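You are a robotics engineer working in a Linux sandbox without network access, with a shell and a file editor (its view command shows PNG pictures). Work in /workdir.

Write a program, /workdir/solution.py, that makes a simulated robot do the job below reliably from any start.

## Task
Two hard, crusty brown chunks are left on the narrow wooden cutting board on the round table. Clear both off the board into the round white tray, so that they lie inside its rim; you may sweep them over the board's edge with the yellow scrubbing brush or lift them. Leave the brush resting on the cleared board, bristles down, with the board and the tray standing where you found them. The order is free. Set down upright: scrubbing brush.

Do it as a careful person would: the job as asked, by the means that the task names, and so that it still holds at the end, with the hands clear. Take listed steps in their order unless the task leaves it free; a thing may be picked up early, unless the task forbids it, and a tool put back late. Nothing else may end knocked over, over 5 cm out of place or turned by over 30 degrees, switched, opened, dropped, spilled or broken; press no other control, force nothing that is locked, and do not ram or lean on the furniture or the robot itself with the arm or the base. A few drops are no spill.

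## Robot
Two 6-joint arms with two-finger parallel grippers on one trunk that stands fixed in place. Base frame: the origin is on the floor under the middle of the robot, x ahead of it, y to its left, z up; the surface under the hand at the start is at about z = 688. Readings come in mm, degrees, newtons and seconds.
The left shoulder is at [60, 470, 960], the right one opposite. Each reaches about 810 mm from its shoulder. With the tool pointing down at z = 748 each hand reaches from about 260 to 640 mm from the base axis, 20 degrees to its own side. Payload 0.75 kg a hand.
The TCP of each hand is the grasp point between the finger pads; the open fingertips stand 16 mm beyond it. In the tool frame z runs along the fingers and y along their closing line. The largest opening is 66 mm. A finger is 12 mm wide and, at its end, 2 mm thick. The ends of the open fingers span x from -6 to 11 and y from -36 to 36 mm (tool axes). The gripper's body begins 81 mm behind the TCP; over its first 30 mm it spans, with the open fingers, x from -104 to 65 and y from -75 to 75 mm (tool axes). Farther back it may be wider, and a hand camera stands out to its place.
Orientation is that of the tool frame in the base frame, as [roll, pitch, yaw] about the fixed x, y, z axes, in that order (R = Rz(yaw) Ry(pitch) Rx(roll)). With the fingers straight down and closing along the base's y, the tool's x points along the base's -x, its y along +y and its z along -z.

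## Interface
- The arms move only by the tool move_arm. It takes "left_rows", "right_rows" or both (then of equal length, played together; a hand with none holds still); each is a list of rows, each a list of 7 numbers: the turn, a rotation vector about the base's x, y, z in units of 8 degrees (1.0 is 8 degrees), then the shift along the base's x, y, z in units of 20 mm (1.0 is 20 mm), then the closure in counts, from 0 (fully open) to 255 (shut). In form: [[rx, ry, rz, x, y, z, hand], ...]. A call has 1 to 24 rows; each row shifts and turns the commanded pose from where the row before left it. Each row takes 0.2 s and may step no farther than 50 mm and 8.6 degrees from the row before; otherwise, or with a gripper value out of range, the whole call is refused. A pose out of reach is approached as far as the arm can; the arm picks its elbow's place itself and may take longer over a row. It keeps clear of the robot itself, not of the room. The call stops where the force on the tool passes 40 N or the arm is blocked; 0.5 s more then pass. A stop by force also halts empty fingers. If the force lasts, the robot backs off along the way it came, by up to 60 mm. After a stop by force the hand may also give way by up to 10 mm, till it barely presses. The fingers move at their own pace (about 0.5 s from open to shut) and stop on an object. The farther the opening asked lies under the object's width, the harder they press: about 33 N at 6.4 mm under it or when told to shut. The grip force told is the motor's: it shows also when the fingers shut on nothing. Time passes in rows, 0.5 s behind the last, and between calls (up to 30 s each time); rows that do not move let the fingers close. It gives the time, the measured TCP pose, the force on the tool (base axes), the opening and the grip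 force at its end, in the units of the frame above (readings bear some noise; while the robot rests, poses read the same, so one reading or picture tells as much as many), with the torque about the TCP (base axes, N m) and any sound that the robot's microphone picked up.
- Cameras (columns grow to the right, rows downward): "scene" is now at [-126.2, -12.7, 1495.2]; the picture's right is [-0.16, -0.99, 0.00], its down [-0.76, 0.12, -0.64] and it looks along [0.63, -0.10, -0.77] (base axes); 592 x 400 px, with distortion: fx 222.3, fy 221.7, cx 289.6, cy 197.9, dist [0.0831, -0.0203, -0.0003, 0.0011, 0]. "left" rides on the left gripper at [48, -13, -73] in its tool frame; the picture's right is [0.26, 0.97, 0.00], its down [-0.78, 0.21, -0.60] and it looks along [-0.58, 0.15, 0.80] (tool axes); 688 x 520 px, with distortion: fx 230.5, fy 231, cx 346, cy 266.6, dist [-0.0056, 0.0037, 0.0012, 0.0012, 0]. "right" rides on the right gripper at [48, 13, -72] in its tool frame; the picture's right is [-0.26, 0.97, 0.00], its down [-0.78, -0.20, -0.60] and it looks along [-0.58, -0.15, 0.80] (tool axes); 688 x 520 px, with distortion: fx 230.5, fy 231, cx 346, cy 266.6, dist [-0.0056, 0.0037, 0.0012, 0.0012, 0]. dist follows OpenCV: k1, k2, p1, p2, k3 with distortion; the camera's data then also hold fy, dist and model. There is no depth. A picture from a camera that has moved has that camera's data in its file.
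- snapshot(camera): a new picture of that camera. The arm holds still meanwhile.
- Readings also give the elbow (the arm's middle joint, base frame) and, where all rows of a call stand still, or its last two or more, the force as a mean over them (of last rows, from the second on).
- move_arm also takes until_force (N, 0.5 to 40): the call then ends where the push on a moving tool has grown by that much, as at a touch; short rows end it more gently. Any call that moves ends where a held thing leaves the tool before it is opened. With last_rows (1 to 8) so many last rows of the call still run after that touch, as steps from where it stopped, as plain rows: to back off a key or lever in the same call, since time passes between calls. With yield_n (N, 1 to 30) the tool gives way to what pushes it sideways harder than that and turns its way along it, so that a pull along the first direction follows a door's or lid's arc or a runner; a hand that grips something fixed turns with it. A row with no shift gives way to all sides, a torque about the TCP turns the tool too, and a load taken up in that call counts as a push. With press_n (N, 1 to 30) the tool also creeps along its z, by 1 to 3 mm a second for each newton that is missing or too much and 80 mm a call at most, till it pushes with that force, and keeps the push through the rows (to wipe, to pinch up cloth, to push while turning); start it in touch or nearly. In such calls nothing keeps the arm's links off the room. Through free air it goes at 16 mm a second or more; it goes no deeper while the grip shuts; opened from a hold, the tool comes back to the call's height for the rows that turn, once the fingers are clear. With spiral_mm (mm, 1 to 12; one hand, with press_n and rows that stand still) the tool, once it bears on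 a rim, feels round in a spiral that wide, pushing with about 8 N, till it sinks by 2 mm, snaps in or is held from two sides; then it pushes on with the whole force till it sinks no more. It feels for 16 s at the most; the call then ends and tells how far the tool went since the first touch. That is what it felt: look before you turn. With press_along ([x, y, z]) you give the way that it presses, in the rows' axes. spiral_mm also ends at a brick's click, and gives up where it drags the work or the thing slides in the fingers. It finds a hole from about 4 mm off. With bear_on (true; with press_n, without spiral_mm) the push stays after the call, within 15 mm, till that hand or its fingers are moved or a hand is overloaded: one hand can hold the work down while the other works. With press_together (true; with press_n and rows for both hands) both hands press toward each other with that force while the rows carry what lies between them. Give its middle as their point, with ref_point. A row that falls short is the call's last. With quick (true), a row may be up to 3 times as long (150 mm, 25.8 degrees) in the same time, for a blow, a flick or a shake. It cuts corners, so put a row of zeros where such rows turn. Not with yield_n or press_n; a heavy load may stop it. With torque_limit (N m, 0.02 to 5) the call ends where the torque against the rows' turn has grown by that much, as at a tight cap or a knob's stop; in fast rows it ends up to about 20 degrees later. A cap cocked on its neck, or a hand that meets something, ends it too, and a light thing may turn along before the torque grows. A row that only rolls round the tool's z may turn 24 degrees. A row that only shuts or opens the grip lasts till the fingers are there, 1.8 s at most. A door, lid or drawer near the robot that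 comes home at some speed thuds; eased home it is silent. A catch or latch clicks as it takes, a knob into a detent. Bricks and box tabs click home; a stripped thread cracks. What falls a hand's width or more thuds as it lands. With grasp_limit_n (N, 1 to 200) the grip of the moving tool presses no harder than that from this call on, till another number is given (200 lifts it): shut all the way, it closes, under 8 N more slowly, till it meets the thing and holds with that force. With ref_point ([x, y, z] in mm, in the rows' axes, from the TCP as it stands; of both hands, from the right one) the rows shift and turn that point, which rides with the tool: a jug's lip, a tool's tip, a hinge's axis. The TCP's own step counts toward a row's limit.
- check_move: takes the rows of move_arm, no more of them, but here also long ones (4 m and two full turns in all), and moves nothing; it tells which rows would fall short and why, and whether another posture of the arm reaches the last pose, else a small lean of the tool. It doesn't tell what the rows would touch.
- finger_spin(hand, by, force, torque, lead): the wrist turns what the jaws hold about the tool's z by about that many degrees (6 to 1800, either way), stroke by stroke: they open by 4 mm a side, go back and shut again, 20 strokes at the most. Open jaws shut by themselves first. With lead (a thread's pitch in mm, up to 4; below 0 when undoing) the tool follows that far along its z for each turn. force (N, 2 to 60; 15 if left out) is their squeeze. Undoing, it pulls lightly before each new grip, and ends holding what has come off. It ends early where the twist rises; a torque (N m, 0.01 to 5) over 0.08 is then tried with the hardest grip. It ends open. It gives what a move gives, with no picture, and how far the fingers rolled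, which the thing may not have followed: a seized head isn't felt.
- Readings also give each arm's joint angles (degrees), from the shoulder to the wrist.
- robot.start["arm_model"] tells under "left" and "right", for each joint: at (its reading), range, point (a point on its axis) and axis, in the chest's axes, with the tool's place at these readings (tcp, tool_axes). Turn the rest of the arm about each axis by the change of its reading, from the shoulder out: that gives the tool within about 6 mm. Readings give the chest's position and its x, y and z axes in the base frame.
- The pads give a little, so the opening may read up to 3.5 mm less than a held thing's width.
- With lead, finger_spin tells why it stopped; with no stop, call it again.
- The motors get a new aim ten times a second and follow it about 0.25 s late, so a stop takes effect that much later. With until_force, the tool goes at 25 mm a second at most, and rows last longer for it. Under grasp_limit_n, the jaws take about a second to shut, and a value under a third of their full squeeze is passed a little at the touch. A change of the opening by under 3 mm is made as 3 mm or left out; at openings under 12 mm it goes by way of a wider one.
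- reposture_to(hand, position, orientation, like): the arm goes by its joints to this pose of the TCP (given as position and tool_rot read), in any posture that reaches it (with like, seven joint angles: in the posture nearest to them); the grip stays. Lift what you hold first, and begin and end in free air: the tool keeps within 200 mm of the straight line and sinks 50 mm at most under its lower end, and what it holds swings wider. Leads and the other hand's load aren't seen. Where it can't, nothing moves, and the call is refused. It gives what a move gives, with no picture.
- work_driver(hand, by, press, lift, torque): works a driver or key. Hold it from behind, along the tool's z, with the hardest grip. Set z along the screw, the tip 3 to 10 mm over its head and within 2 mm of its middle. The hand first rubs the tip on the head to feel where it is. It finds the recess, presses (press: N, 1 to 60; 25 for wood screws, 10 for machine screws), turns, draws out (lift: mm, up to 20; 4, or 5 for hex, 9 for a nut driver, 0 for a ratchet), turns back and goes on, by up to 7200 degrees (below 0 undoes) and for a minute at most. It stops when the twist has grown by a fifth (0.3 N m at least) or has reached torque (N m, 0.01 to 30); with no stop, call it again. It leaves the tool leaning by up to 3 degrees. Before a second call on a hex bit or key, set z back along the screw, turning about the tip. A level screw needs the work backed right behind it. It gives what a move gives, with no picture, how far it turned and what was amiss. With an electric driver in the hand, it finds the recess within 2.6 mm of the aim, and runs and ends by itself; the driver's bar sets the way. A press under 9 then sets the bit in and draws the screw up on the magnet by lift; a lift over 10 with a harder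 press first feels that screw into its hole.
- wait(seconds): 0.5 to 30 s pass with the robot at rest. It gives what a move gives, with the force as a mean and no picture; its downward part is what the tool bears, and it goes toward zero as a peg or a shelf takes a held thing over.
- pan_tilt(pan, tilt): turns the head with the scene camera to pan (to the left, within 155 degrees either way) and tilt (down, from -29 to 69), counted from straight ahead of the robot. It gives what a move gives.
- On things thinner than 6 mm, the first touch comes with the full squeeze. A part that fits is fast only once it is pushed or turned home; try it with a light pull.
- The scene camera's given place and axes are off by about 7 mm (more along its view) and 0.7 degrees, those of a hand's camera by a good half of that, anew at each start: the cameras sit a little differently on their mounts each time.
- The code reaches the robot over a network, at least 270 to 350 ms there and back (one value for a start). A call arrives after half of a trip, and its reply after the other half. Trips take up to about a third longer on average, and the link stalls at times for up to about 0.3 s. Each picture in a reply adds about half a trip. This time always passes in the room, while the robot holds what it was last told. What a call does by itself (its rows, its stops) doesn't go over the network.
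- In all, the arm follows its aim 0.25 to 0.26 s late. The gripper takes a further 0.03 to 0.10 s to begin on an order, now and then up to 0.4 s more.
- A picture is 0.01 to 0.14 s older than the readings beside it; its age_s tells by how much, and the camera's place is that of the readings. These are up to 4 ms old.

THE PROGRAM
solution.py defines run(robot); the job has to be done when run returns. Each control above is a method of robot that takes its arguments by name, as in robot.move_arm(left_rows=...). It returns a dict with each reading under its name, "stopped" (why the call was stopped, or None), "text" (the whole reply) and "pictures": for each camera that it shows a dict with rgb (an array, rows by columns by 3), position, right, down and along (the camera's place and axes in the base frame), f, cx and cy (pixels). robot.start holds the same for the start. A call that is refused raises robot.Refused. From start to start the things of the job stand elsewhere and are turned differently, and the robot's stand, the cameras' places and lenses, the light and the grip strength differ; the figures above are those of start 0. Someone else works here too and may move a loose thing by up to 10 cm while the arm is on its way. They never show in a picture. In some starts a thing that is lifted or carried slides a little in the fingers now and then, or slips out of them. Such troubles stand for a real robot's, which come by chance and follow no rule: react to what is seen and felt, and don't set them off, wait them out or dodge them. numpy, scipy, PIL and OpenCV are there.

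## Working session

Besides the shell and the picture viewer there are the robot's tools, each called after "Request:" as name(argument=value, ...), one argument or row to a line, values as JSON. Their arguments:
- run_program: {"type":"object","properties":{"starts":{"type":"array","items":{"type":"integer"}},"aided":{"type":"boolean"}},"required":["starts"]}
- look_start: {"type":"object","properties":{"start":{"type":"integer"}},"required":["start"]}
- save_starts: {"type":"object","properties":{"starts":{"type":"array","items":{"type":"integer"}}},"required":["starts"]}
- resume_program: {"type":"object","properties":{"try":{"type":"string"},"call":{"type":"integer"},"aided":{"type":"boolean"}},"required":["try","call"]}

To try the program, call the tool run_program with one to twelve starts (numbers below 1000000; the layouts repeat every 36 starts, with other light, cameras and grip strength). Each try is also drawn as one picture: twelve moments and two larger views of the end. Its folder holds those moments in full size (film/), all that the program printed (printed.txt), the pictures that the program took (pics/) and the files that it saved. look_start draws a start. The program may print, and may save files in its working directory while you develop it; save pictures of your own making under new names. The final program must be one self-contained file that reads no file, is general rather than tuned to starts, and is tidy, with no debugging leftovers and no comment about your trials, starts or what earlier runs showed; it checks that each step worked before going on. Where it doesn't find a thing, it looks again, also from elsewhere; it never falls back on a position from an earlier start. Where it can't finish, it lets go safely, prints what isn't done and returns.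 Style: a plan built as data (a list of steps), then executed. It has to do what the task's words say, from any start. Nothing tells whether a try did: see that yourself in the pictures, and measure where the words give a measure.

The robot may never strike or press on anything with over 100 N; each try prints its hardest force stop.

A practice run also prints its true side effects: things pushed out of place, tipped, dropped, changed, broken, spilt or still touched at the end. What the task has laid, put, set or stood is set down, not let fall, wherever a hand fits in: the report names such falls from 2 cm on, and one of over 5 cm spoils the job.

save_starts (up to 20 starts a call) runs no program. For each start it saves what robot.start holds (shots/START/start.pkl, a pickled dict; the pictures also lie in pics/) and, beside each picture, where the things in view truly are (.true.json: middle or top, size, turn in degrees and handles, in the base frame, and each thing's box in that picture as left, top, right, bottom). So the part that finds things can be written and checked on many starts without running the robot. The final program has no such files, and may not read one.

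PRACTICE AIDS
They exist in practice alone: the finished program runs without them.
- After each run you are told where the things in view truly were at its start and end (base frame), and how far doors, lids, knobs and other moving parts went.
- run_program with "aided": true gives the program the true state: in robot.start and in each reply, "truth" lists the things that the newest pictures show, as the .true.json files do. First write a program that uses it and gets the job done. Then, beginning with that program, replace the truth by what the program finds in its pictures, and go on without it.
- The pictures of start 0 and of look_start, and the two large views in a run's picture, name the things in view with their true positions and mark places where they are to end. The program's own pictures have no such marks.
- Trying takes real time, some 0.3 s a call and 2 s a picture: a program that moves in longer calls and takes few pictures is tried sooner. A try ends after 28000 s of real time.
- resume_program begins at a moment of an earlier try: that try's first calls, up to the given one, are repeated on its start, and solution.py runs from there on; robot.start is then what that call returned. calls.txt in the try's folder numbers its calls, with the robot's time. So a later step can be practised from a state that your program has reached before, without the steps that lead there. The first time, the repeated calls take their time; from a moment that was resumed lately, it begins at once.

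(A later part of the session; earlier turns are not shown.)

View /workdir/v/a.png

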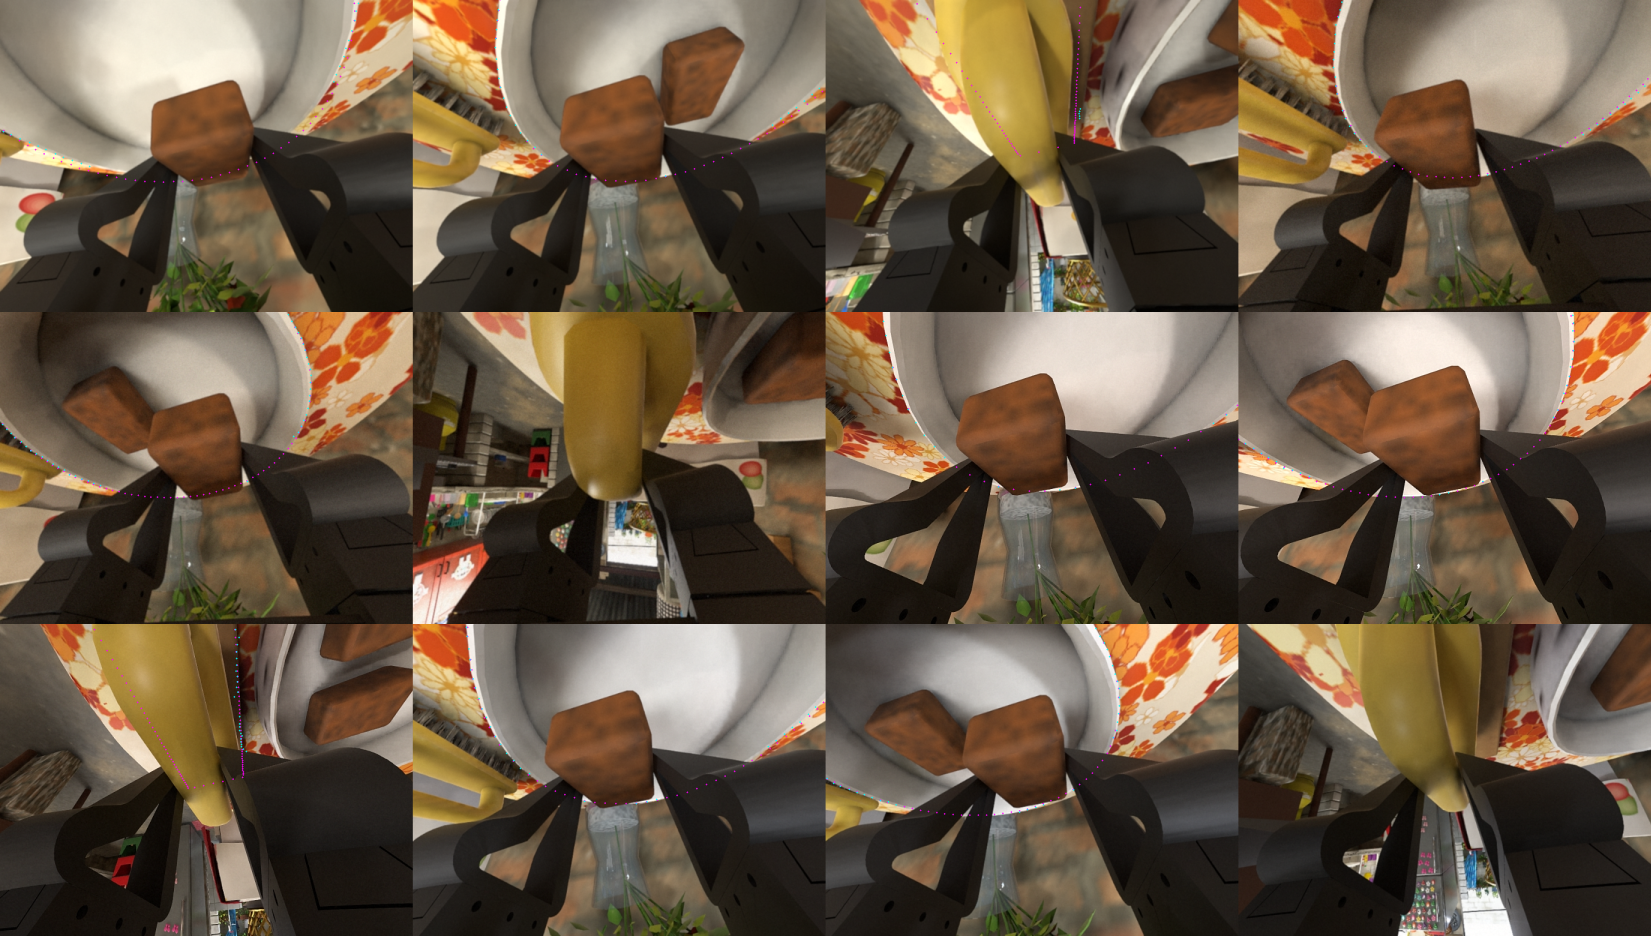

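```bash
cd /workdir && wc -l core.py devtail.py && cat mk.sh && sed -n 1,420p core.py
```

```text
 1110 core.py
   57 devtail.py
 1167 total
#!/bin/bash
cd /workdir; cat core.py devtail.py > solution.py; python3 -m py_compile solution.py
"""Lift two chunks off the cutting board into the tray, then stand the brush on the board.

The right arm does the work. Its readings are some millimetres and degrees off, so every picture of its camera is
placed by the pattern of the tablecloth, and the camera is placed on the hand by the fingertips that it sees.
Things are found by colour and fitted by their outlines. Lengths are in mm, angles in degrees.
"""
import copy
import itertools
from dataclasses import dataclass, replace

import cv2
import numpy as np
from scipy.optimize import least_squares
from scipy.spatial.transform import Rotation

UP = np.array([0.0, 0.0, 1.0])
ROUGH_HEIGHT = 688.0  # of the table; the pictures give the true one

# The things: length, width, height. A chunk may rest on any of its faces.
CHUNK_COUNT = 2
CHUNK_SIZES = ((70, 50, 35), (70, 35, 50), (50, 35, 70))
CHUNK_GRIP_DEPTH = 8
BOARD_SIZE = (260, 100, 13)
TRAY_SIZE = (260, 260, 52)
TRAY_RADIUS, TRAY_FLAT_RADIUS, TRAY_FLOOR = 130, 100, 6
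BRUSH_SIZE = (163, 63, 84)
BRUSH_GRIP, HANDLE_WIDTH = (-3, 0, 70), 24

# The arm. A pace is the most that a row shifts and turns.
OPEN, SHUT = 0, 255
SINKING_DROOP, RISING_DROOP = -0.4, 1.8  # how far the shoulder hangs beyond its command, by the way that it last went
SINK_STEP, BEARING_LAG, BLOCKED_LAG = 5, 8, 14  # a hand that stays above its command bears on something
TOUCH_FORCE, GRIP_FORCES = 4, {"chunk": 10, "brush": 25}  # N; a chunk crumbles in a hard grip
ROW_UNITS = np.repeat([8.0, 20.0], 3)
FREE_PACE, CARRY_PACE, NEAR_PACE, SLOW_PACE = (32, 7), (16, 4), (12, 4), (7, 3)

# Looking. Viewpoints are as in Job.viewpoint; a pass is a pixel size, a search range and the error scales to fit with.
VIEWPOINTS = ((9, 220, 270, -3), (-4, 190, 310, 0), (-19, 150, 250, 14))
OTHER_VIEWPOINTS = ((-12, 250, 300, -6), (3, 110, 230, 12), (15, 150, 240, 10))
MAP_PASSES = ((2.5, 55, (12, 4, 2)), (1.5, 12, (2, 1)), (1.0, 4, (0.7,)))
LOOK_PASSES = ((2.0, 30, (12, 4, 2)), (1.0, 5, (2, 1)))
# How far a guessed pose may be off: three turns, three shifts.
SHIFTING, SLIDING, TUMBLING = (0, 0, 0, 20, 20, 0), (0, 0, 15, 20, 20, 0), (15, 15, 15, 20, 20, 10)

CLEARANCE = 20  # under a thing that is carried
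ROUNDS = 24


# ---- Geometry


def turn(vector):
    """Rotation matrix of a rotation vector in degrees."""
    return cv2.Rodrigues(np.radians(np.asarray(vector, float)))[0]


def turn_vector(matrix):
    return Rotation.from_matrix(matrix).as_rotvec(degrees=True)


def way(angle):
    """Level unit vector at a compass angle."""
    return turn(angle * UP)[:, 0]


def bearing(vector):
    return np.degrees(np.arctan2(vector[1], vector[0]))


def level(vector):
    return np.asarray(vector, float) * [1, 1, 0]


def wrap(angle, period=360.0):
    return (angle + period / 2) % period - period / 2


def ramp(value, start, end):
    return np.clip((value - start) / (end - start), 0, 1)


@dataclass(frozen=True)
class Pose:
    p: np.ndarray
    R: np.ndarray

    def __matmul__(self, other):
        return Pose(self.p + self.R @ other.p, self.R @ other.R)

    def inverse(self):
        return Pose(-self.R.T @ self.p, self.R.T)

    def place(self, points):
        return points @ self.R.T + self.p

    def shifted(self, shift):
        return Pose(self.p + shift, self.R)

    def at_height(self, height):
        return Pose(level(self.p) + height * UP, self.R)

    def changed(self, step):
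        """Turned about its own origin by step[:3] and shifted by step[3:]."""
        return Pose(self.p + step[3:6], turn(step[:3]) @ self.R)

    def step_to(self, other):
        return np.r_[turn_vector(other.R @ self.R.T), other.p - self.p]

    @property
    def yaw(self):
        return bearing(self.R[:, 0])

    @property
    def tilt(self):
        return np.degrees(np.arccos(np.clip(self.R[2, 2], -1, 1)))


class View:
    """A picture, the pose of its camera, and how much each pixel looks like each thing."""

    def __init__(self, picture):
        self.rgb = picture["rgb"]
        self.focal = np.array([picture["f"], picture["fy"]])
        self.middle = np.array([picture["cx"], picture["cy"]])
        self.dist = np.array(picture["dist"], float)
        axes = np.array([picture["right"], picture["down"], picture["along"]]).T
        self.pose = Pose(np.array(picture["position"], float), Rotation.from_matrix(axes).as_matrix())
        self.smooth = cv2.GaussianBlur(self.rgb.astype(np.float32), (0, 0), 0.8) + 3
        self.ink = np.log(self.smooth[..., 1:] + 17)
        self.hidden = np.zeros(self.rgb.shape[:2], bool)
        self.cues = {}

    def classify(self, white):
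        """Colour cues from 0 to 1 (NaN where hidden); white is the tray's colour in this camera."""
        red, green, blue = cv2.split(np.log(self.smooth / white).astype(np.float32))
        redness, yellowness = red - green, green - blue
        hue = redness - 0.42 * yellowness
        cues = {
            "chunk": ramp(hue, 0.14, 0.20) * ramp(hue, 0.42, 0.33) * ramp(yellowness, 0.2, 0.3) * ramp(green, -0.4, -0.6),
            "board": ramp(hue, 0.0, 0.05) * ramp(hue, 0.20, 0.14) * ramp(yellowness, 0.24, 0.34) * ramp(green, -0.05, -0.25),
            "brush": ramp(hue, -0.02, -0.09) * ramp(yellowness, 0.45, 0.62),
            "tray": ramp(abs(redness), 0.16, 0.10) * ramp(yellowness, 0.10, 0.05) * ramp(green, -1.2, -0.9),
            "flower": ramp(hue, 0.35, 0.45) * ramp(green, -2.2, -1.9),
            "cloth": ramp(red - blue, 0.0, 0.06) * ramp(red, -1.2, -1.0),
        }
        self.cues = {name: np.where(self.hidden, np.float32("nan"), cue) for name, cue in cues.items()}

    def depth(self, points):
        return (points - self.pose.p) @ self.pose.R[:, 2]

    def project(self, points):
        local = (points - self.pose.p) @ self.pose.R
        depth = np.maximum(local[..., 2], 1e-3)
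        x, y = np.clip(local[..., 0] / depth, -9, 9), np.clip(local[..., 1] / depth, -9, 9)
        k1, k2, p1, p2, _ = self.dist
        r2 = np.minimum(x * x + y * y, 4.0)
        gain = 1 + r2 * (k1 + r2 * k2)
        bent = [x * gain + 2 * p1 * x * y + p2 * (r2 + 2 * x * x), y * gain + p1 * (r2 + 2 * y * y) + 2 * p2 * x * y]
        return np.stack(bent, -1) * self.focal + self.middle

    def sample(self, image, points, outside=np.nan):
        return sample(image, self.project(points), outside)

    def silhouette(self, parts):
        mask = np.zeros(self.rgb.shape[:2], np.uint8)
        for part in parts:
            cv2.fillConvexPoly(mask, cv2.convexHull(self.project(part).astype(np.int32)), 1)
        return mask


def sample(image, pixels, outside=np.nan):
    pixels = pixels.astype(np.float32)
    return cv2.remap(image, pixels[..., 0], pixels[..., 1], cv2.INTER_LINEAR, borderValue=(outside,) * 4)


def level_grid(middle, half, step):
    offsets = np.arange(-half, half + step / 2, step)
    x, y = np.meshgrid(offsets, offsets)
    return np.dstack([x, y, 0 * x]) + middle


def softened(errors, scale):
    """Residuals whose squares sum to a Cauchy cost."""
    size = np.linalg.norm(errors, axis=1, keepdims=True) + 1e-9
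    return (errors / size * np.sqrt(np.log1p((size / scale) ** 2))).ravel()


# ---- Placing the cameras by the pattern of the tablecloth

def match_cloth(first, second, middle, step, reach, half=10):
    """Patches of cloth seen in both views: rays of the first, pixels of the second."""
    grid = level_grid(middle, 340, step)
    one, two = (cv2.GaussianBlur(view.sample(view.ink, grid, 0), (0, 0), 0.8) for view in (first, second))
    cloth, flower = (np.nan_to_num(first.sample(first.cues[name], grid)) for name in ("cloth", "flower"))
    usable = (cv2.blur(cloth, (2 * half + 1,) * 2) > 0.9) & (cv2.blur(flower, (4 * half,) * 2) > 0.03)
    span = int(reach / step)
    edge = half + span
    mask = np.pad(usable[edge:-edge, edge:-edge], edge).astype(np.uint8)
    corners = cv2.goodFeaturesToTrack(one[..., 1].copy(), 400, 0.01, 0.8 * half, mask=mask, blockSize=9)
    here, there = [], []
    for u, v in [] if corners is None else corners[:, 0].astype(int):
        patch = one[v - half:v + half + 1, u - half:u + half + 1]
        fit = cv2.matchTemplate(two[v - edge:v + edge + 1, u - edge:u + edge + 1], patch, cv2.TM_CCOEFF_NORMED)
        _, best, _, (i, j) = cv2.minMaxLoc(fit)
        if best > 0.8 and 0 < min(i, j) and max(i, j) < 2 * span:
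            shift = [i - span + summit(*fit[j, i - 1:i + 2]), j - span + summit(*fit[j - 1:j + 2, i]), 0]
            here.append(grid[v, u])
            there.append(grid[v, u] + step * np.array(shift))
    rays = (np.reshape(here, (-1, 3)) - first.pose.p) @ first.pose.R
    return first, second, rays, second.project(np.reshape(there, (-1, 3)))


def summit(before, at, after):
    """Where the parabola through three even samples peaks."""
    return (before - after) / (2 * (before + after - 2 * at) - 1e-9)


def align_views(doubts, pairs, middle, height_doubt, passes):
    """Move the views in doubts (view: degrees, mm) till each pair agrees on the cloth.

    Returns the cloth's height and the number of patches that agree.
    """
    views = list(doubts)
    guesses = [view.pose for view in views]
    spread = np.r_[np.repeat([doubts[view] for view in views], 3), height_doubt]

    def errors(x):
        steps = x * spread
        for i, view in enumerate(views):
            view.pose = guesses[i].changed(steps[6 * i:6 * i + 6])
        found = []
        for first, second, rays, pixels in matches:
            rays = rays @ first.pose.R.T
            points = first.pose.p + rays * (middle[2] + steps[-1] - first.pose.p[2]) / rays[:, 2:]
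            found.append(second.project(points) - pixels)
        return np.vstack(found)

    x = np.zeros(len(spread))
    for step, reach, scales in passes:
        plane = middle + x[-1] * height_doubt * UP
        matches = [match_cloth(first, second, plane, step, reach) for first, second in pairs]
        for scale in scales:
            x = least_squares(lambda x: np.r_[softened(errors(x), scale), x], x, max_nfev=25).x
        agreeing = int(np.sum(np.linalg.norm(errors(x), axis=1) < 1.2))
    return middle[2] + x[-1] * height_doubt, agreeing


# ---- Fitting shapes to the pictures

def outline(view, parts, pose):
    """Points on the outline of a shape made of convex parts: in its own frame, as pixels, and outward normals."""
    if min(view.depth(pose.place(part)).min() for part in parts) < 10:
        return np.zeros((0, 3)), np.zeros((0, 2)), np.zeros((0, 2))
    flats = [view.project(pose.place(part)).astype(np.float32) for part in parts]
    hulls = [cv2.convexHull(flat, returnPoints=False)[:, 0] for flat in flats]
    points, pixels, normals = [], [], []
    for k, (part, flat, hull) in enumerate(zip(parts, flats, hulls)):
        others = [flats[m][hulls[m]] for m in range(len(parts)) if m != k]
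        along = np.roll(flat[hull], -1, axis=0) - flat[hull]
        lengths = np.linalg.norm(along, axis=1) + 1e-6
        ends = np.cumsum(lengths)
        marks = np.arange(1.0, ends[-1], max(4.0, ends[-1] / 150))
        side = np.searchsorted(ends, marks)
        left = ((ends[side] - marks) / lengths[side])[:, None]
        on_edge = left * part[hull[side]] + (1 - left) * part[np.roll(hull, -1)[side]]
        seen = view.project(pose.place(on_edge))
        free = [all(cv2.pointPolygonTest(other, tuple(pixel), True) < 0.5 for other in others) for pixel in seen]
        points.append(on_edge[free])
        pixels.append(seen[free])
        normals.append((along[side, ::-1] * [1, -1] / lengths[side, None])[free])
    return np.vstack(points), np.vstack(pixels), np.vstack(normals)


def find_edges(view, cue, parts, pose, reach):
    """Where the cue ends, within reach (pixels) across the outline. Also counts the outline points in sight."""
    points, pixels, normals = outline(view, parts, pose)
    if not len(points):
        return view, points, normals, pixels, 0
    width = 3 if reach < 8 else 5
    offsets = np.arange(-reach - width, reach + width) + 0.5
    profile = sample(view.cues[cue], pixels[:, None] + normals[:, None] * offsets[:, None])
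    means = np.lib.stride_tricks.sliding_window_view(profile, width, axis=1).mean(axis=2)
    drop = means[:, :-width] - means[:, width:]
    in_sight = np.isfinite(drop[:, reach])
    drop = np.nan_to_num(drop)
    best = 1 + np.argmax((drop * (1 - 0.3 * np.linspace(-1, 1, 2 * reach + 1) ** 2))[:, 1:-1], axis=1)
    rows = np.arange(len(best))
    offset = best - reach + np.clip(summit(*(drop[rows, best + k] for k in (-1, 0, 1))), -0.5, 0.5)
    good = in_sight & (drop[rows, best] > 0.4)
    return view, points[good], normals[good], (pixels + normals * offset[:, None])[good], int(in_sight.sum())


def fit_shape(views, cue, parts, guess, doubt, reaches, size_doubt=0.0):
    """Fit a shape to its outlines. Returns its pose, the share of the outline that the pictures bear out, and
    how many times its size it appears."""
    def posed(x):
        pose = guess.changed(x[:6] * doubt)
        return Pose(pose.p, pose.R * (1 + x[6] * size_doubt))

    def errors(x):
        pose = posed(x)
        return np.concatenate([np.sum((view.project(pose.place(points)) - found) * normals, axis=1)
                               for view, points, normals, found, _ in edges])

    x = np.zeros(7)
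    for reach in reaches:
        edges = [find_edges(view, cue, parts, posed(x), reach) for view in views]
        x = least_squares(lambda x: np.r_[softened(errors(x)[:, None], reach / 3), x], x, max_nfev=12).x
    support = np.sum(abs(errors(x)) < 0.63 * reaches[-1]) / max(30, sum(edge[-1] for edge in edges))
    return guess.changed(x[:6] * doubt), support, 1 + x[6] * size_doubt


def rounded_box(size, radius):
    signs = np.array(list(itertools.product((-1, 1), repeat=3)))
    inner = np.array(size) / 2 - radius
    return np.vstack([signs * (inner + radius * axis) for axis in np.eye(3)])


def circle(radius, height):
    return np.array([radius * way(angle) + height * UP for angle in range(0, 360, 10)])


def brush_shape():
    """The plate that holds the bristles, and the handle above it; the pointed end lies along +x."""
    edge = [(-76, 16), (-70, 20), (36, 30), (52, 27), (68, 16), (79, 3)]
    plate = [(x, side * y, z) for x, y in edge for side in (-1, 1) for z in (26, 36)]
    arch = [(-73, 36), (-73, 62), (-66, 76), (-54, 82), (24, 84), (40, 79), (52, 62), (60, 36)]
    handle = [(x * pull, side * y, z - drop) for x, z in arch for side in (-1, 1)
              for y, pull, drop in ((7, 1.0, 0), (13, 0.92, 7))]
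    return [np.array(plate, float), np.array(handle, float)]


def finger_shape(length):
    """The last millimetres of the two open fingers, in the tool's frame."""
    return [np.array([(x, side * y, 16 - back) for back in (0, length)
                      for x in (-1 - 0.183 * back, 8.5 + 0.233 * back) for y in (33, 35 + back / 3)])
            for side in (-1, 1)]


def hand_shape():
    """Points all over the open fingers, the gripper's body, its drive and its camera, in the tool's frame."""
    fingers = [finger_shape(length) for length in range(5, 80, 5)]
    body = list(itertools.product(np.linspace(-104, 65, 12), np.linspace(-75, 75, 11), [-81]))
    drive = list(itertools.product([-120], (-25, 0, 25), (-100, -140)))
    camera = list(itertools.product((36, 48, 60), (0, 13, 26), [-63]))
    return np.vstack([*itertools.chain(*fingers), body, drive, camera])


@dataclass(eq=False)
class Thing:
    """Its pose has the origin in the middle of the underside and x along the length."""
    kind: str
    size: tuple
    pose: Pose
    support: float = 0.0

    @property
    def parts(self):
        if self.kind == "brush":
            return brush_shape()
        if self.kind == "tray":
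            return [np.vstack([circle(TRAY_RADIUS, self.size[2]), circle(TRAY_RADIUS - 1, 3)])]
        if self.kind == "board":
            return [rounded_box((self.size[0] - 4, self.size[1] - 3, 3), 1) + (self.size[2] - 1.5) * UP]
        return [rounded_box(self.size, 4) + self.size[2] / 2 * UP]

    @property
    def middle(self):
        return self.pose.place(self.size[2] / 2 * UP)

    def corners(self, pose=None, grow=(0, 0)):
        """The corners of the underside, with margins along the length and the width."""
        half = np.r_[np.array(self.size[:2]) / 2 + grow, 0]
        return (pose or self.pose).place(half * [[1, 1, 0], [-1, 1, 0], [-1, -1, 0], [1, -1, 0]])

    def covers(self, point, margin=0.0):
        """Whether the point lies over this thing, at least margin inside its edge."""
        local = self.pose.inverse().place(point)[:2]
        if self.kind == "tray":
            return np.linalg.norm(local) < TRAY_RADIUS - margin
        return bool(np.all(abs(local) < np.array(self.size[:2]) / 2 - margin))

    def distance(self, points):
        """How far the nearest of the points is above or beside this thing; of the tray only the wall counts."""
        local = self.pose.inverse().place(points)
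        if self.kind == "tray":
            beside = abs(np.linalg.norm(local[:, :2], axis=1) - TRAY_RADIUS + 4) - 4
        else:
            beside = np.max(abs(local[:, :2]) - np.array(self.size[:2]) / 2, axis=1)
        return np.maximum(beside, local[:, 2] - self.size[2]).min()

    def face_up(self):
        """The same box, described from the face that points most nearly down."""
        axes, middle = self.pose.R, self.middle
        up = int(np.argmax(abs(axes[2])))
        long, short = sorted({0, 1, 2} - {up}, key=lambda axis: -self.size[axis])
        x, z = axes[:, long], axes[:, up] * np.sign(axes[2, up])
        return replace(self, size=(self.size[long], self.size[short], self.size[up]),
                       pose=Pose(middle - z * self.size[up] / 2, np.array([x, np.cross(z, x), z]).T))

    def refitted(self, views, doubt, reaches=(14, 8, 4, 4), size_doubt=0.0):
        pose, support, _ = fit_shape(views, self.kind, self.parts, self.pose, doubt, reaches, size_doubt)
        return replace(self, pose=pose, support=support)


def overlap(first, second):
    """Whether two convex footprints overlap."""
    return cv2.intersectConvexConvex(*(np.float32(corners[:, :2]) for corners in (first, second)))[0] > 1


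def evidence(views, kinds, grid):
    """How much the points of a level grid look like these kinds of thing, over the views that show them."""
    layers = np.array([view.sample(sum(view.cues[kind] for kind in kinds), grid) for view in views])
    return np.float32(np.nansum(layers, axis=0) / np.maximum(np.isfinite(layers).sum(axis=0), 1))


def best_places(image, grid, length, width, count):
    """The level poses at which a rectangle (with no width: a disc) covers the most evidence and leaves none round it."""
    step = grid[0, 1, 0] - grid[0, 0, 0]
    local = level_grid(np.zeros(3), step * round((length / 2 + 25) / step), step)
```

```bash
cd /workdir && sed -n 420,800p core.py
```

```text
    local = level_grid(np.zeros(3), step * round((length / 2 + 25) / step), step)
    yaws = range(0, 180, 10) if width else [0]
    scores = []
    for yaw in yaws:
        x, y = abs(local @ way(yaw)), abs(local @ way(yaw + 90))
        outside = np.maximum(x - length / 2, y - width / 2) if width else np.hypot(x, y) - length / 2
        inner, ring = outside < 0, (outside > 5) & (outside < 17)
        scores.append(cv2.filter2D(image, -1, inner / inner.sum() - 0.6 * ring / ring.sum()))
    best, which = np.max(scores, axis=0), np.argmax(scores, axis=0)
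    places = []
    while len(places) < count and best.max() > 0.25:
        at = np.unravel_index(best.argmax(), best.shape)
        places.append(Pose(grid[at], turn(yaws[which[at]] * UP)))
        best[np.linalg.norm(grid - grid[at], axis=2) < 38] = 0
    return places


def spot_tray(view):
    """Roughly where a pale disc stands among the cloth's flowers, with no knowledge of the light; or None."""
    grid = level_grid(np.array([500, 0, ROUGH_HEIGHT + 40]), 600, 6)
    red, green, blue = cv2.split(np.log(view.sample(view.smooth, grid, 3)))
    pale = np.float32((abs(red - blue) < 0.32) & (green > np.log(95)))
    flower = np.float32((red - green > 0.5) & (red - blue > 0.95) & (red > np.log(80)))
    radius = np.linalg.norm(level_grid(np.zeros(3), 252, 6), axis=2)
    inner, ring = radius < TRAY_RADIUS - 10, (radius > TRAY_RADIUS + 15) & (radius < 250)
    disc = cv2.filter2D(pale - flower, -1, inner / inner.sum())
    score = disc + 2 * np.minimum(cv2.filter2D(flower, -1, ring / ring.sum()), 0.12)
    return level(grid.reshape(-1, 3)[score.argmax()]) if score.max() > 0.95 else None


def tray_colour(views, place):
    """The colour of the tray's inside in these views, leaving out what is hidden or burnt out."""
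    grid = level_grid(level(place) + (ROUGH_HEIGHT + 45) * UP, 75, 3)
    colours = np.vstack([view.sample(np.where(view.hidden[..., None], 0, view.smooth), grid, 0).reshape(-1, 3)
                         for view in views])
    colours = colours[colours.min(axis=1) > 0.6 * np.percentile(colours.min(axis=1), 80)]
    usable = colours[colours.max(axis=1) <= max(250, np.percentile(colours.max(axis=1), 3))]
    return np.median(usable / usable[:, 1:2], axis=0) * np.median(colours[:, 1])


# ---- The arm

class Trouble(Exception):
    """A step did not work."""


def tool_axes(heading, lean=0.0, cant=0.0):
    """Fingers down and closing across the heading; their tips lean towards the heading and cant to its left."""
    return turn(heading * UP) @ turn([cant, 0, 0]) @ turn([0, -lean, 0]) @ np.diag([-1.0, 1.0, -1.0])


class Hand:
    """One arm. Its methods take true poses; error is the step from the pose that it reads to the true one."""

    def __init__(self, robot, side):
        self.robot, self.side = robot, side
        self.reading = robot.start
        self.aim = self.read
        self.error = np.zeros(6)
        self.closure = OPEN
        model = robot.start["arm_model"][side]
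        shoulder, elbow, wrist = (np.array(model["point"][joint]) for joint in (1, 3, 5))
        self.shoulder = np.array(robot.start["chest position"]) + shoulder @ np.array(robot.start["chest axes"])
        self.upper_arm, self.forearm = np.linalg.norm(elbow - shoulder), np.linalg.norm(wrist - elbow)
        self.hand_length = np.linalg.norm(model["tcp"] - wrist)
        self.shape = hand_shape()

    @property
    def read(self):
        angles = Rotation.from_euler("xyz", self.reading[self.side + "_tool_rot"], degrees=True)
        return Pose(np.array(self.reading[self.side + "_position"], float), angles.as_matrix())

    @property
    def pose(self):
        return self.read.changed(self.error)

    @property
    def gap(self):
        return self.reading[self.side + "_finger_gap"]

    @property
    def lag(self):
        """How far the hand is above its command."""
        return self.read.p[2] - self.aim.p[2]

    def outward(self, point):
        return bearing(point - self.shoulder)

    def wrist(self, pose):
        return pose.p - self.hand_length * pose.R[:, 2]

    def slack(self, pose):
        """How much farther the wrist could stretch at this pose."""
        return self.upper_arm + self.forearm - np.linalg.norm(self.wrist(pose.changed(-self.error)) - self.shoulder)

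    def bend(self, pose):
        """How much steeper than the forearm the hand points at this pose; a straight wrist cannot be steered."""
        pose = pose.changed(-self.error)
        span = self.wrist(pose) - self.shoulder
        length, side = np.linalg.norm(span), way(bearing(span) + 90)
        cosine = (self.forearm ** 2 + length ** 2 - self.upper_arm ** 2) / (2 * self.forearm * length)
        forearm = turn(np.degrees(np.arccos(min(cosine, 1))) * side) @ span / length
        return np.degrees(np.arctan2(np.cross(forearm, pose.R[:, 2]) @ side, forearm @ pose.R[:, 2]))

    def take_up(self, goal):
        """The pose as read, swung back by the idle travel that a move to the goal will begin with: where the shoulder
        turns round, friction holds it till its command has gone some degrees."""
        wrist = self.wrist(self.read)
        axis = way(self.outward(wrist) + 90)
        forearm = wrist - self.reading[self.side + "_elbow"]
        per_degree = np.radians(np.cross(axis, wrist - self.shoulder)) @ forearm
        droop = (wrist - self.wrist(self.aim)) @ forearm / per_degree
        travel = (self.wrist(goal.changed(-self.error)) - wrist) @ forearm / per_degree
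        next_droop = min(droop, SINKING_DROOP) if travel > 0.25 else max(droop, RISING_DROOP) if travel < -0.4 else droop
        swing = turn((next_droop - droop) * axis)
        return Pose(self.shoulder + swing @ (self.read.p - self.shoulder), swing @ self.read.R)

    def rows(self, start, goals, pace):
        rows = []
        for goal in goals:
            goal = goal.changed(-self.error)
            step = start.step_to(goal)
            count = max(1, int(np.ceil(max(np.linalg.norm(step[3:]) / pace[0], np.linalg.norm(step[:3]) / pace[1]))))
            rows += [[*map(float, step / count / ROW_UNITS), self.closure]] * count
            start = goal
        return rows

    def can_follow(self, goals):
        rows = self.rows(self.read, goals, (1000, 180))
        return "short" not in self.robot.check_move(**{self.side + "_rows": rows})["text"]

    def play(self, rows, **options):
        """Run rows, and tell why they were stopped, if they were."""
        for first in range(0, len(rows), 24):
            batch = rows[first:first + 24]
            self.reading = self.robot.move_arm(**{self.side + "_rows": batch}, **options)
            for row in batch:
                self.aim = self.aim.changed(np.array(row[:6]) * ROW_UNITS)
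            if self.reading["stopped"] or "out of reach" in self.reading["text"]:
                self.aim = self.read
                return self.reading["stopped"] or "out of reach"
        return None

    def move(self, goal, pace=FREE_PACE):
        """Shift the command by what is missing, so that the sag of the soft joints is made up for."""
        stopped = self.play(self.rows(self.take_up(goal), [self.pose], FREE_PACE) + self.rows(self.read, [goal], pace))
        if stopped:
            raise Trouble(f"the {self.side} arm was stopped ({stopped})")

    def rise_to(self, height):
        if self.pose.p[2] < height - 8:
            self.move(self.pose.at_height(height), NEAR_PACE)

    def settle(self, goal, tolerance, pace=NEAR_PACE, tries=4):
        """Move till the tool is within the tolerance (along, across and above its heading), and tell if it is."""
        axes = turn(bearing(goal.R[:, 1]) * UP - 90 * UP)
        for _ in range(tries):
            self.move(goal, pace)
            step = self.pose.step_to(goal)
            if np.all(abs(step[3:] @ axes) < tolerance) and np.linalg.norm(step[:3]) < 3:
                return True
        return False

    def sink(self, goal, touch_height):
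        """Go down to the goal in steps too small to press hard, and tell whether something bore the hand before that.

        Above the height at which a touch is expected it takes a firmer push to tell.
        """
        for _ in range(60):
            height, lag = self.pose.p[2], self.lag
            step = min(SINK_STEP, height - goal.p[2])
            if step < 2:
                return False
            self.move(goal.at_height(height - step), SLOW_PACE)
            if self.lag > max(lag + step / 2, BEARING_LAG if self.pose.p[2] < touch_height + 6 else BLOCKED_LAG):
                break
        return True

    def hold_still(self, **options):
        self.play([[0, 0, 0, 0, 0, 0, self.closure]] * 3, **options)

    def shut(self, force):
        """Meet the thing softly, and only then squeeze it with this force."""
        self.closure = SHUT
        self.hold_still(grasp_limit_n=TOUCH_FORCE)
        self.hold_still(grasp_limit_n=force)

    def open(self):
        self.closure = OPEN
        self.hold_still()

    def holds(self, width):
        return width - 7 < self.gap < width + 6 and self.reading[self.side + "_grasp_force"] > 2


# ---- What stands where

class Table:
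    """The cloth as a map, and the things on it."""

    def __init__(self, robot, hand):
        self.robot, self.hand = robot, hand
        self.given_mount = hand.read.inverse() @ View(robot.start["pictures"][hand.side]).pose
        self.mount = self.fingers = self.white = None
        self.scene = self.scene_white = self.middle = None
        self.maps = []
        self.tray = self.board = self.brush = None
        self.chunks = []

    def picture(self, camera):
        return View(self.robot.snapshot(camera=camera)["pictures"][camera])

    def find_roughly(self):
        """Find the tray with the head's camera, turning the head where that is needed."""
        for head in (None, (0, 55), (-25, 50), (25, 50), (0, 40)):
            if head:
                self.robot.pan_tilt(pan=head[0], tilt=head[1])
            self.scene = self.picture("scene")
            place = spot_tray(self.scene)
            if place is not None:
                self.middle = place + ROUGH_HEIGHT * UP
                self.scene_white = tray_colour([self.scene], place)
                self.scene.classify(self.scene_white)
                return
        raise Trouble("the table with the tray is not in sight")

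    def find_mount(self, views):
        """Place the camera on the hand by the fingertips, which stay dark in all the views."""
        view = copy.copy(views[0])
        view.pose = self.given_mount
        light = np.max([each.smooth.max(axis=2) for each in views], axis=0)
        dark = np.median(light[view.silhouette(finger_shape(75)) > 0])
        view.cues = {"finger": ramp(light, 1.9 * dark + 12, 1.2 * dark + 4)}
        tool, support, _ = fit_shape([view], "finger", finger_shape(30), Pose(np.zeros(3), np.eye(3)),
                                     (0.4, 0.4, 0.4, 9, 9, 9), (35, 25, 14, 8, 4, 4))
        if support < 0.5:
            raise Trouble("the fingertips do not show clearly")
        self.mount = view.pose = tool.inverse() @ self.given_mount
        self.fingers = cv2.dilate(view.silhouette(finger_shape(75)), np.ones((7, 7))) > 0

    def make_map(self, views):
        """Fit the hand's views and the head's to one another on the cloth."""
        self.find_mount(views)
        for view in views:
            view.pose = view.pose @ self.given_mount.inverse() @ self.mount
            view.hidden = self.fingers
        self.white = tray_colour(views, self.middle)
        for view in views:
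            view.classify(self.white)
        read = views[-1].pose @ self.mount.inverse()
        doubts = {self.scene: (0.7, 7), **{view: (3, 6) for view in views}}
        pairs = [(second, first) for first, second in itertools.combinations(doubts, 2)]
        height, agreeing = align_views(doubts, pairs, self.middle, 30, MAP_PASSES)
        if agreeing < 150:
            raise Trouble("the pictures do not agree on the tablecloth")
        self.middle[2] = height
        self.set_scale(views)
        self.maps = views
        self.hand.error = read.step_to(views[-1].pose @ self.mount.inverse())

    def set_scale(self, views):
        """Stretch the map about the cameras till the tray appears in its true size."""
        tray = self.find_tray(views)
        if not tray:
            raise Trouble("the tray does not show clearly")
        *_, scale = fit_shape(views, "tray", tray.parts, tray.pose, SHIFTING, (12, 6, 4), size_doubt=0.03)
        centre = np.mean([view.pose.p for view in views], axis=0)
        for view in (*views, self.scene):
            view.pose = Pose(centre + (view.pose.p - centre) / scale, view.pose.R)
        self.middle = centre + (tray.pose.p - centre) / scale

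    def look(self):
        """A picture of the hand's camera, placed on the map; this also corrects the hand's pose."""
        view = self.picture(self.hand.side)
        read = view.pose @ self.given_mount.inverse()
        view.pose = guess = read.changed(self.hand.error) @ self.mount
        view.hidden = self.fingers
        view.classify(self.white)
        _, agreeing = align_views({view: (2, 4)}, [(view, each) for each in self.maps], self.middle, 0, LOOK_PASSES)
        if agreeing < 40:
            view.pose = guess
        self.hand.error = read.step_to(view.pose @ self.mount.inverse())
        return view

    def floor(self, point):
        """The height of what a thing at this point stands on."""
        if self.tray and self.tray.covers(point):
            return self.middle[2] + TRAY_FLOOR
        if self.board and self.board.covers(point):
            return self.middle[2] + BOARD_SIZE[2]
        return self.middle[2]

    def guesses(self, views, kinds, height, length, width, count):
        grid = level_grid(self.middle + height * UP, 360, 3)
        places = best_places(evidence(views, kinds, grid), grid, length, width, count)
        return [place.shifted(-height * UP) for place in places]

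    def find_tray(self, views):
        fits = [Thing("tray", TRAY_SIZE, pose).refitted(views, SHIFTING)
                for pose in self.guesses(views, ["tray"], 45, 2 * TRAY_RADIUS, None, 1)]
        return best_of(fits, 0.4)

    def find_board(self, views):
        fits = [Thing("board", BOARD_SIZE, pose).refitted(views, SLIDING, (24, 14, 8, 4))
                for pose in self.guesses(views, ["board", "chunk", "brush"], 13, *BOARD_SIZE[:2], 2)]
        return best_of(fits, 0.45)

    def find_brush(self, views):
        fits = [Thing("brush", BRUSH_SIZE, self.standing(pose.changed([0, 0, flip, 0, 0, 0]))).refitted(views, SLIDING)
                for pose in self.guesses(views, ["brush"], 50, 150, 45, 2) for flip in (0, 180)]
        return best_of(fits, 0.55)

    def find_chunks(self, views):
        """Chunks that lie flat on a face; tilted ones count only where they fit clearly better."""
        for view in views if self.tray else []:
            whole, opening = ([self.tray.pose.place(part)] for part in (*self.tray.parts, circle(TRAY_RADIUS - 9, TRAY_SIZE[2])))
            view.cues["chunk"][view.silhouette(whole) > view.silhouette(opening)] = np.nan
        fits = [Thing("chunk", size, self.standing(pose)).refitted(views, SLIDING, size_doubt=0.02)
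                for pose in self.guesses(views, ["chunk"], 40, *CHUNK_SIZES[0][:2], 4) for size in CHUNK_SIZES]
        if len(distinct(fits, 0.88)) < CHUNK_COUNT:
            tilted = [fit.refitted(views, TUMBLING, (14, 10, 8, 6, 4, 4)).face_up() for fit in fits]
            fits += [replace(fit, support=fit.support - 0.12) for fit in tilted]
        return distinct(fits, 0.6)[:CHUNK_COUNT]

    def standing(self, pose):
        return Pose(level(pose.p) + self.floor(pose.p) * UP, turn(pose.yaw * UP))

    def find_all(self, views):
        """Find everything anew in these views, and name what was not found."""
        self.tray, self.board = self.find_tray(views), self.find_board(views)
        self.brush, self.chunks = self.find_brush(views), self.find_chunks(views)
        found = {"the tray": self.tray, "the board": self.board, "the brush": self.brush,
                 "a chunk": len(self.chunks) == CHUNK_COUNT}
        return [name for name in found if not found[name]]

    def others(self, thing):
        return [other for other in (self.tray, self.board, self.brush, *self.chunks) if other is not thing]

    def room(self, points, thing):
        """How far the points keep from the cloth and from everything but this thing."""
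        return min(points[:, 2].min() - self.middle[2], *(other.distance(points) for other in self.others(thing)))

    def in_tray(self, chunk):
        return (all(self.tray.covers(corner, 6) for corner in chunk.corners())
                and chunk.pose.p[2] < self.middle[2] + TRAY_FLOOR + 12)

    def on_board(self, brush):
        body = brush.corners(grow=(-8, -8))
        return brush.pose.tilt < 8 and all(self.board.covers(corner) for corner in body)


def distinct(fits, least_support):
    """The fits that the pictures bear out, the best first and only one for each place."""
    things = []
    for fit in sorted(fits, key=lambda fit: -fit.support):
        if fit.support > least_support and all(np.linalg.norm(fit.middle - other.middle) > 33 for other in things):
            things.append(fit)
    return things


def best_of(fits, least_support):
    return next(iter(distinct(fits, least_support)), None)


# ---- The job

@dataclass
class Transfer:
    """The move of a thing to a goal. The grip is the pose of the tool in the thing's frame."""
    thing: Thing
    grip: Pose
    goal: Pose

    @property
    def grasp(self):
        return self.thing.pose @ self.grip

    @property
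    def release(self):
        return self.goal @ self.grip
```

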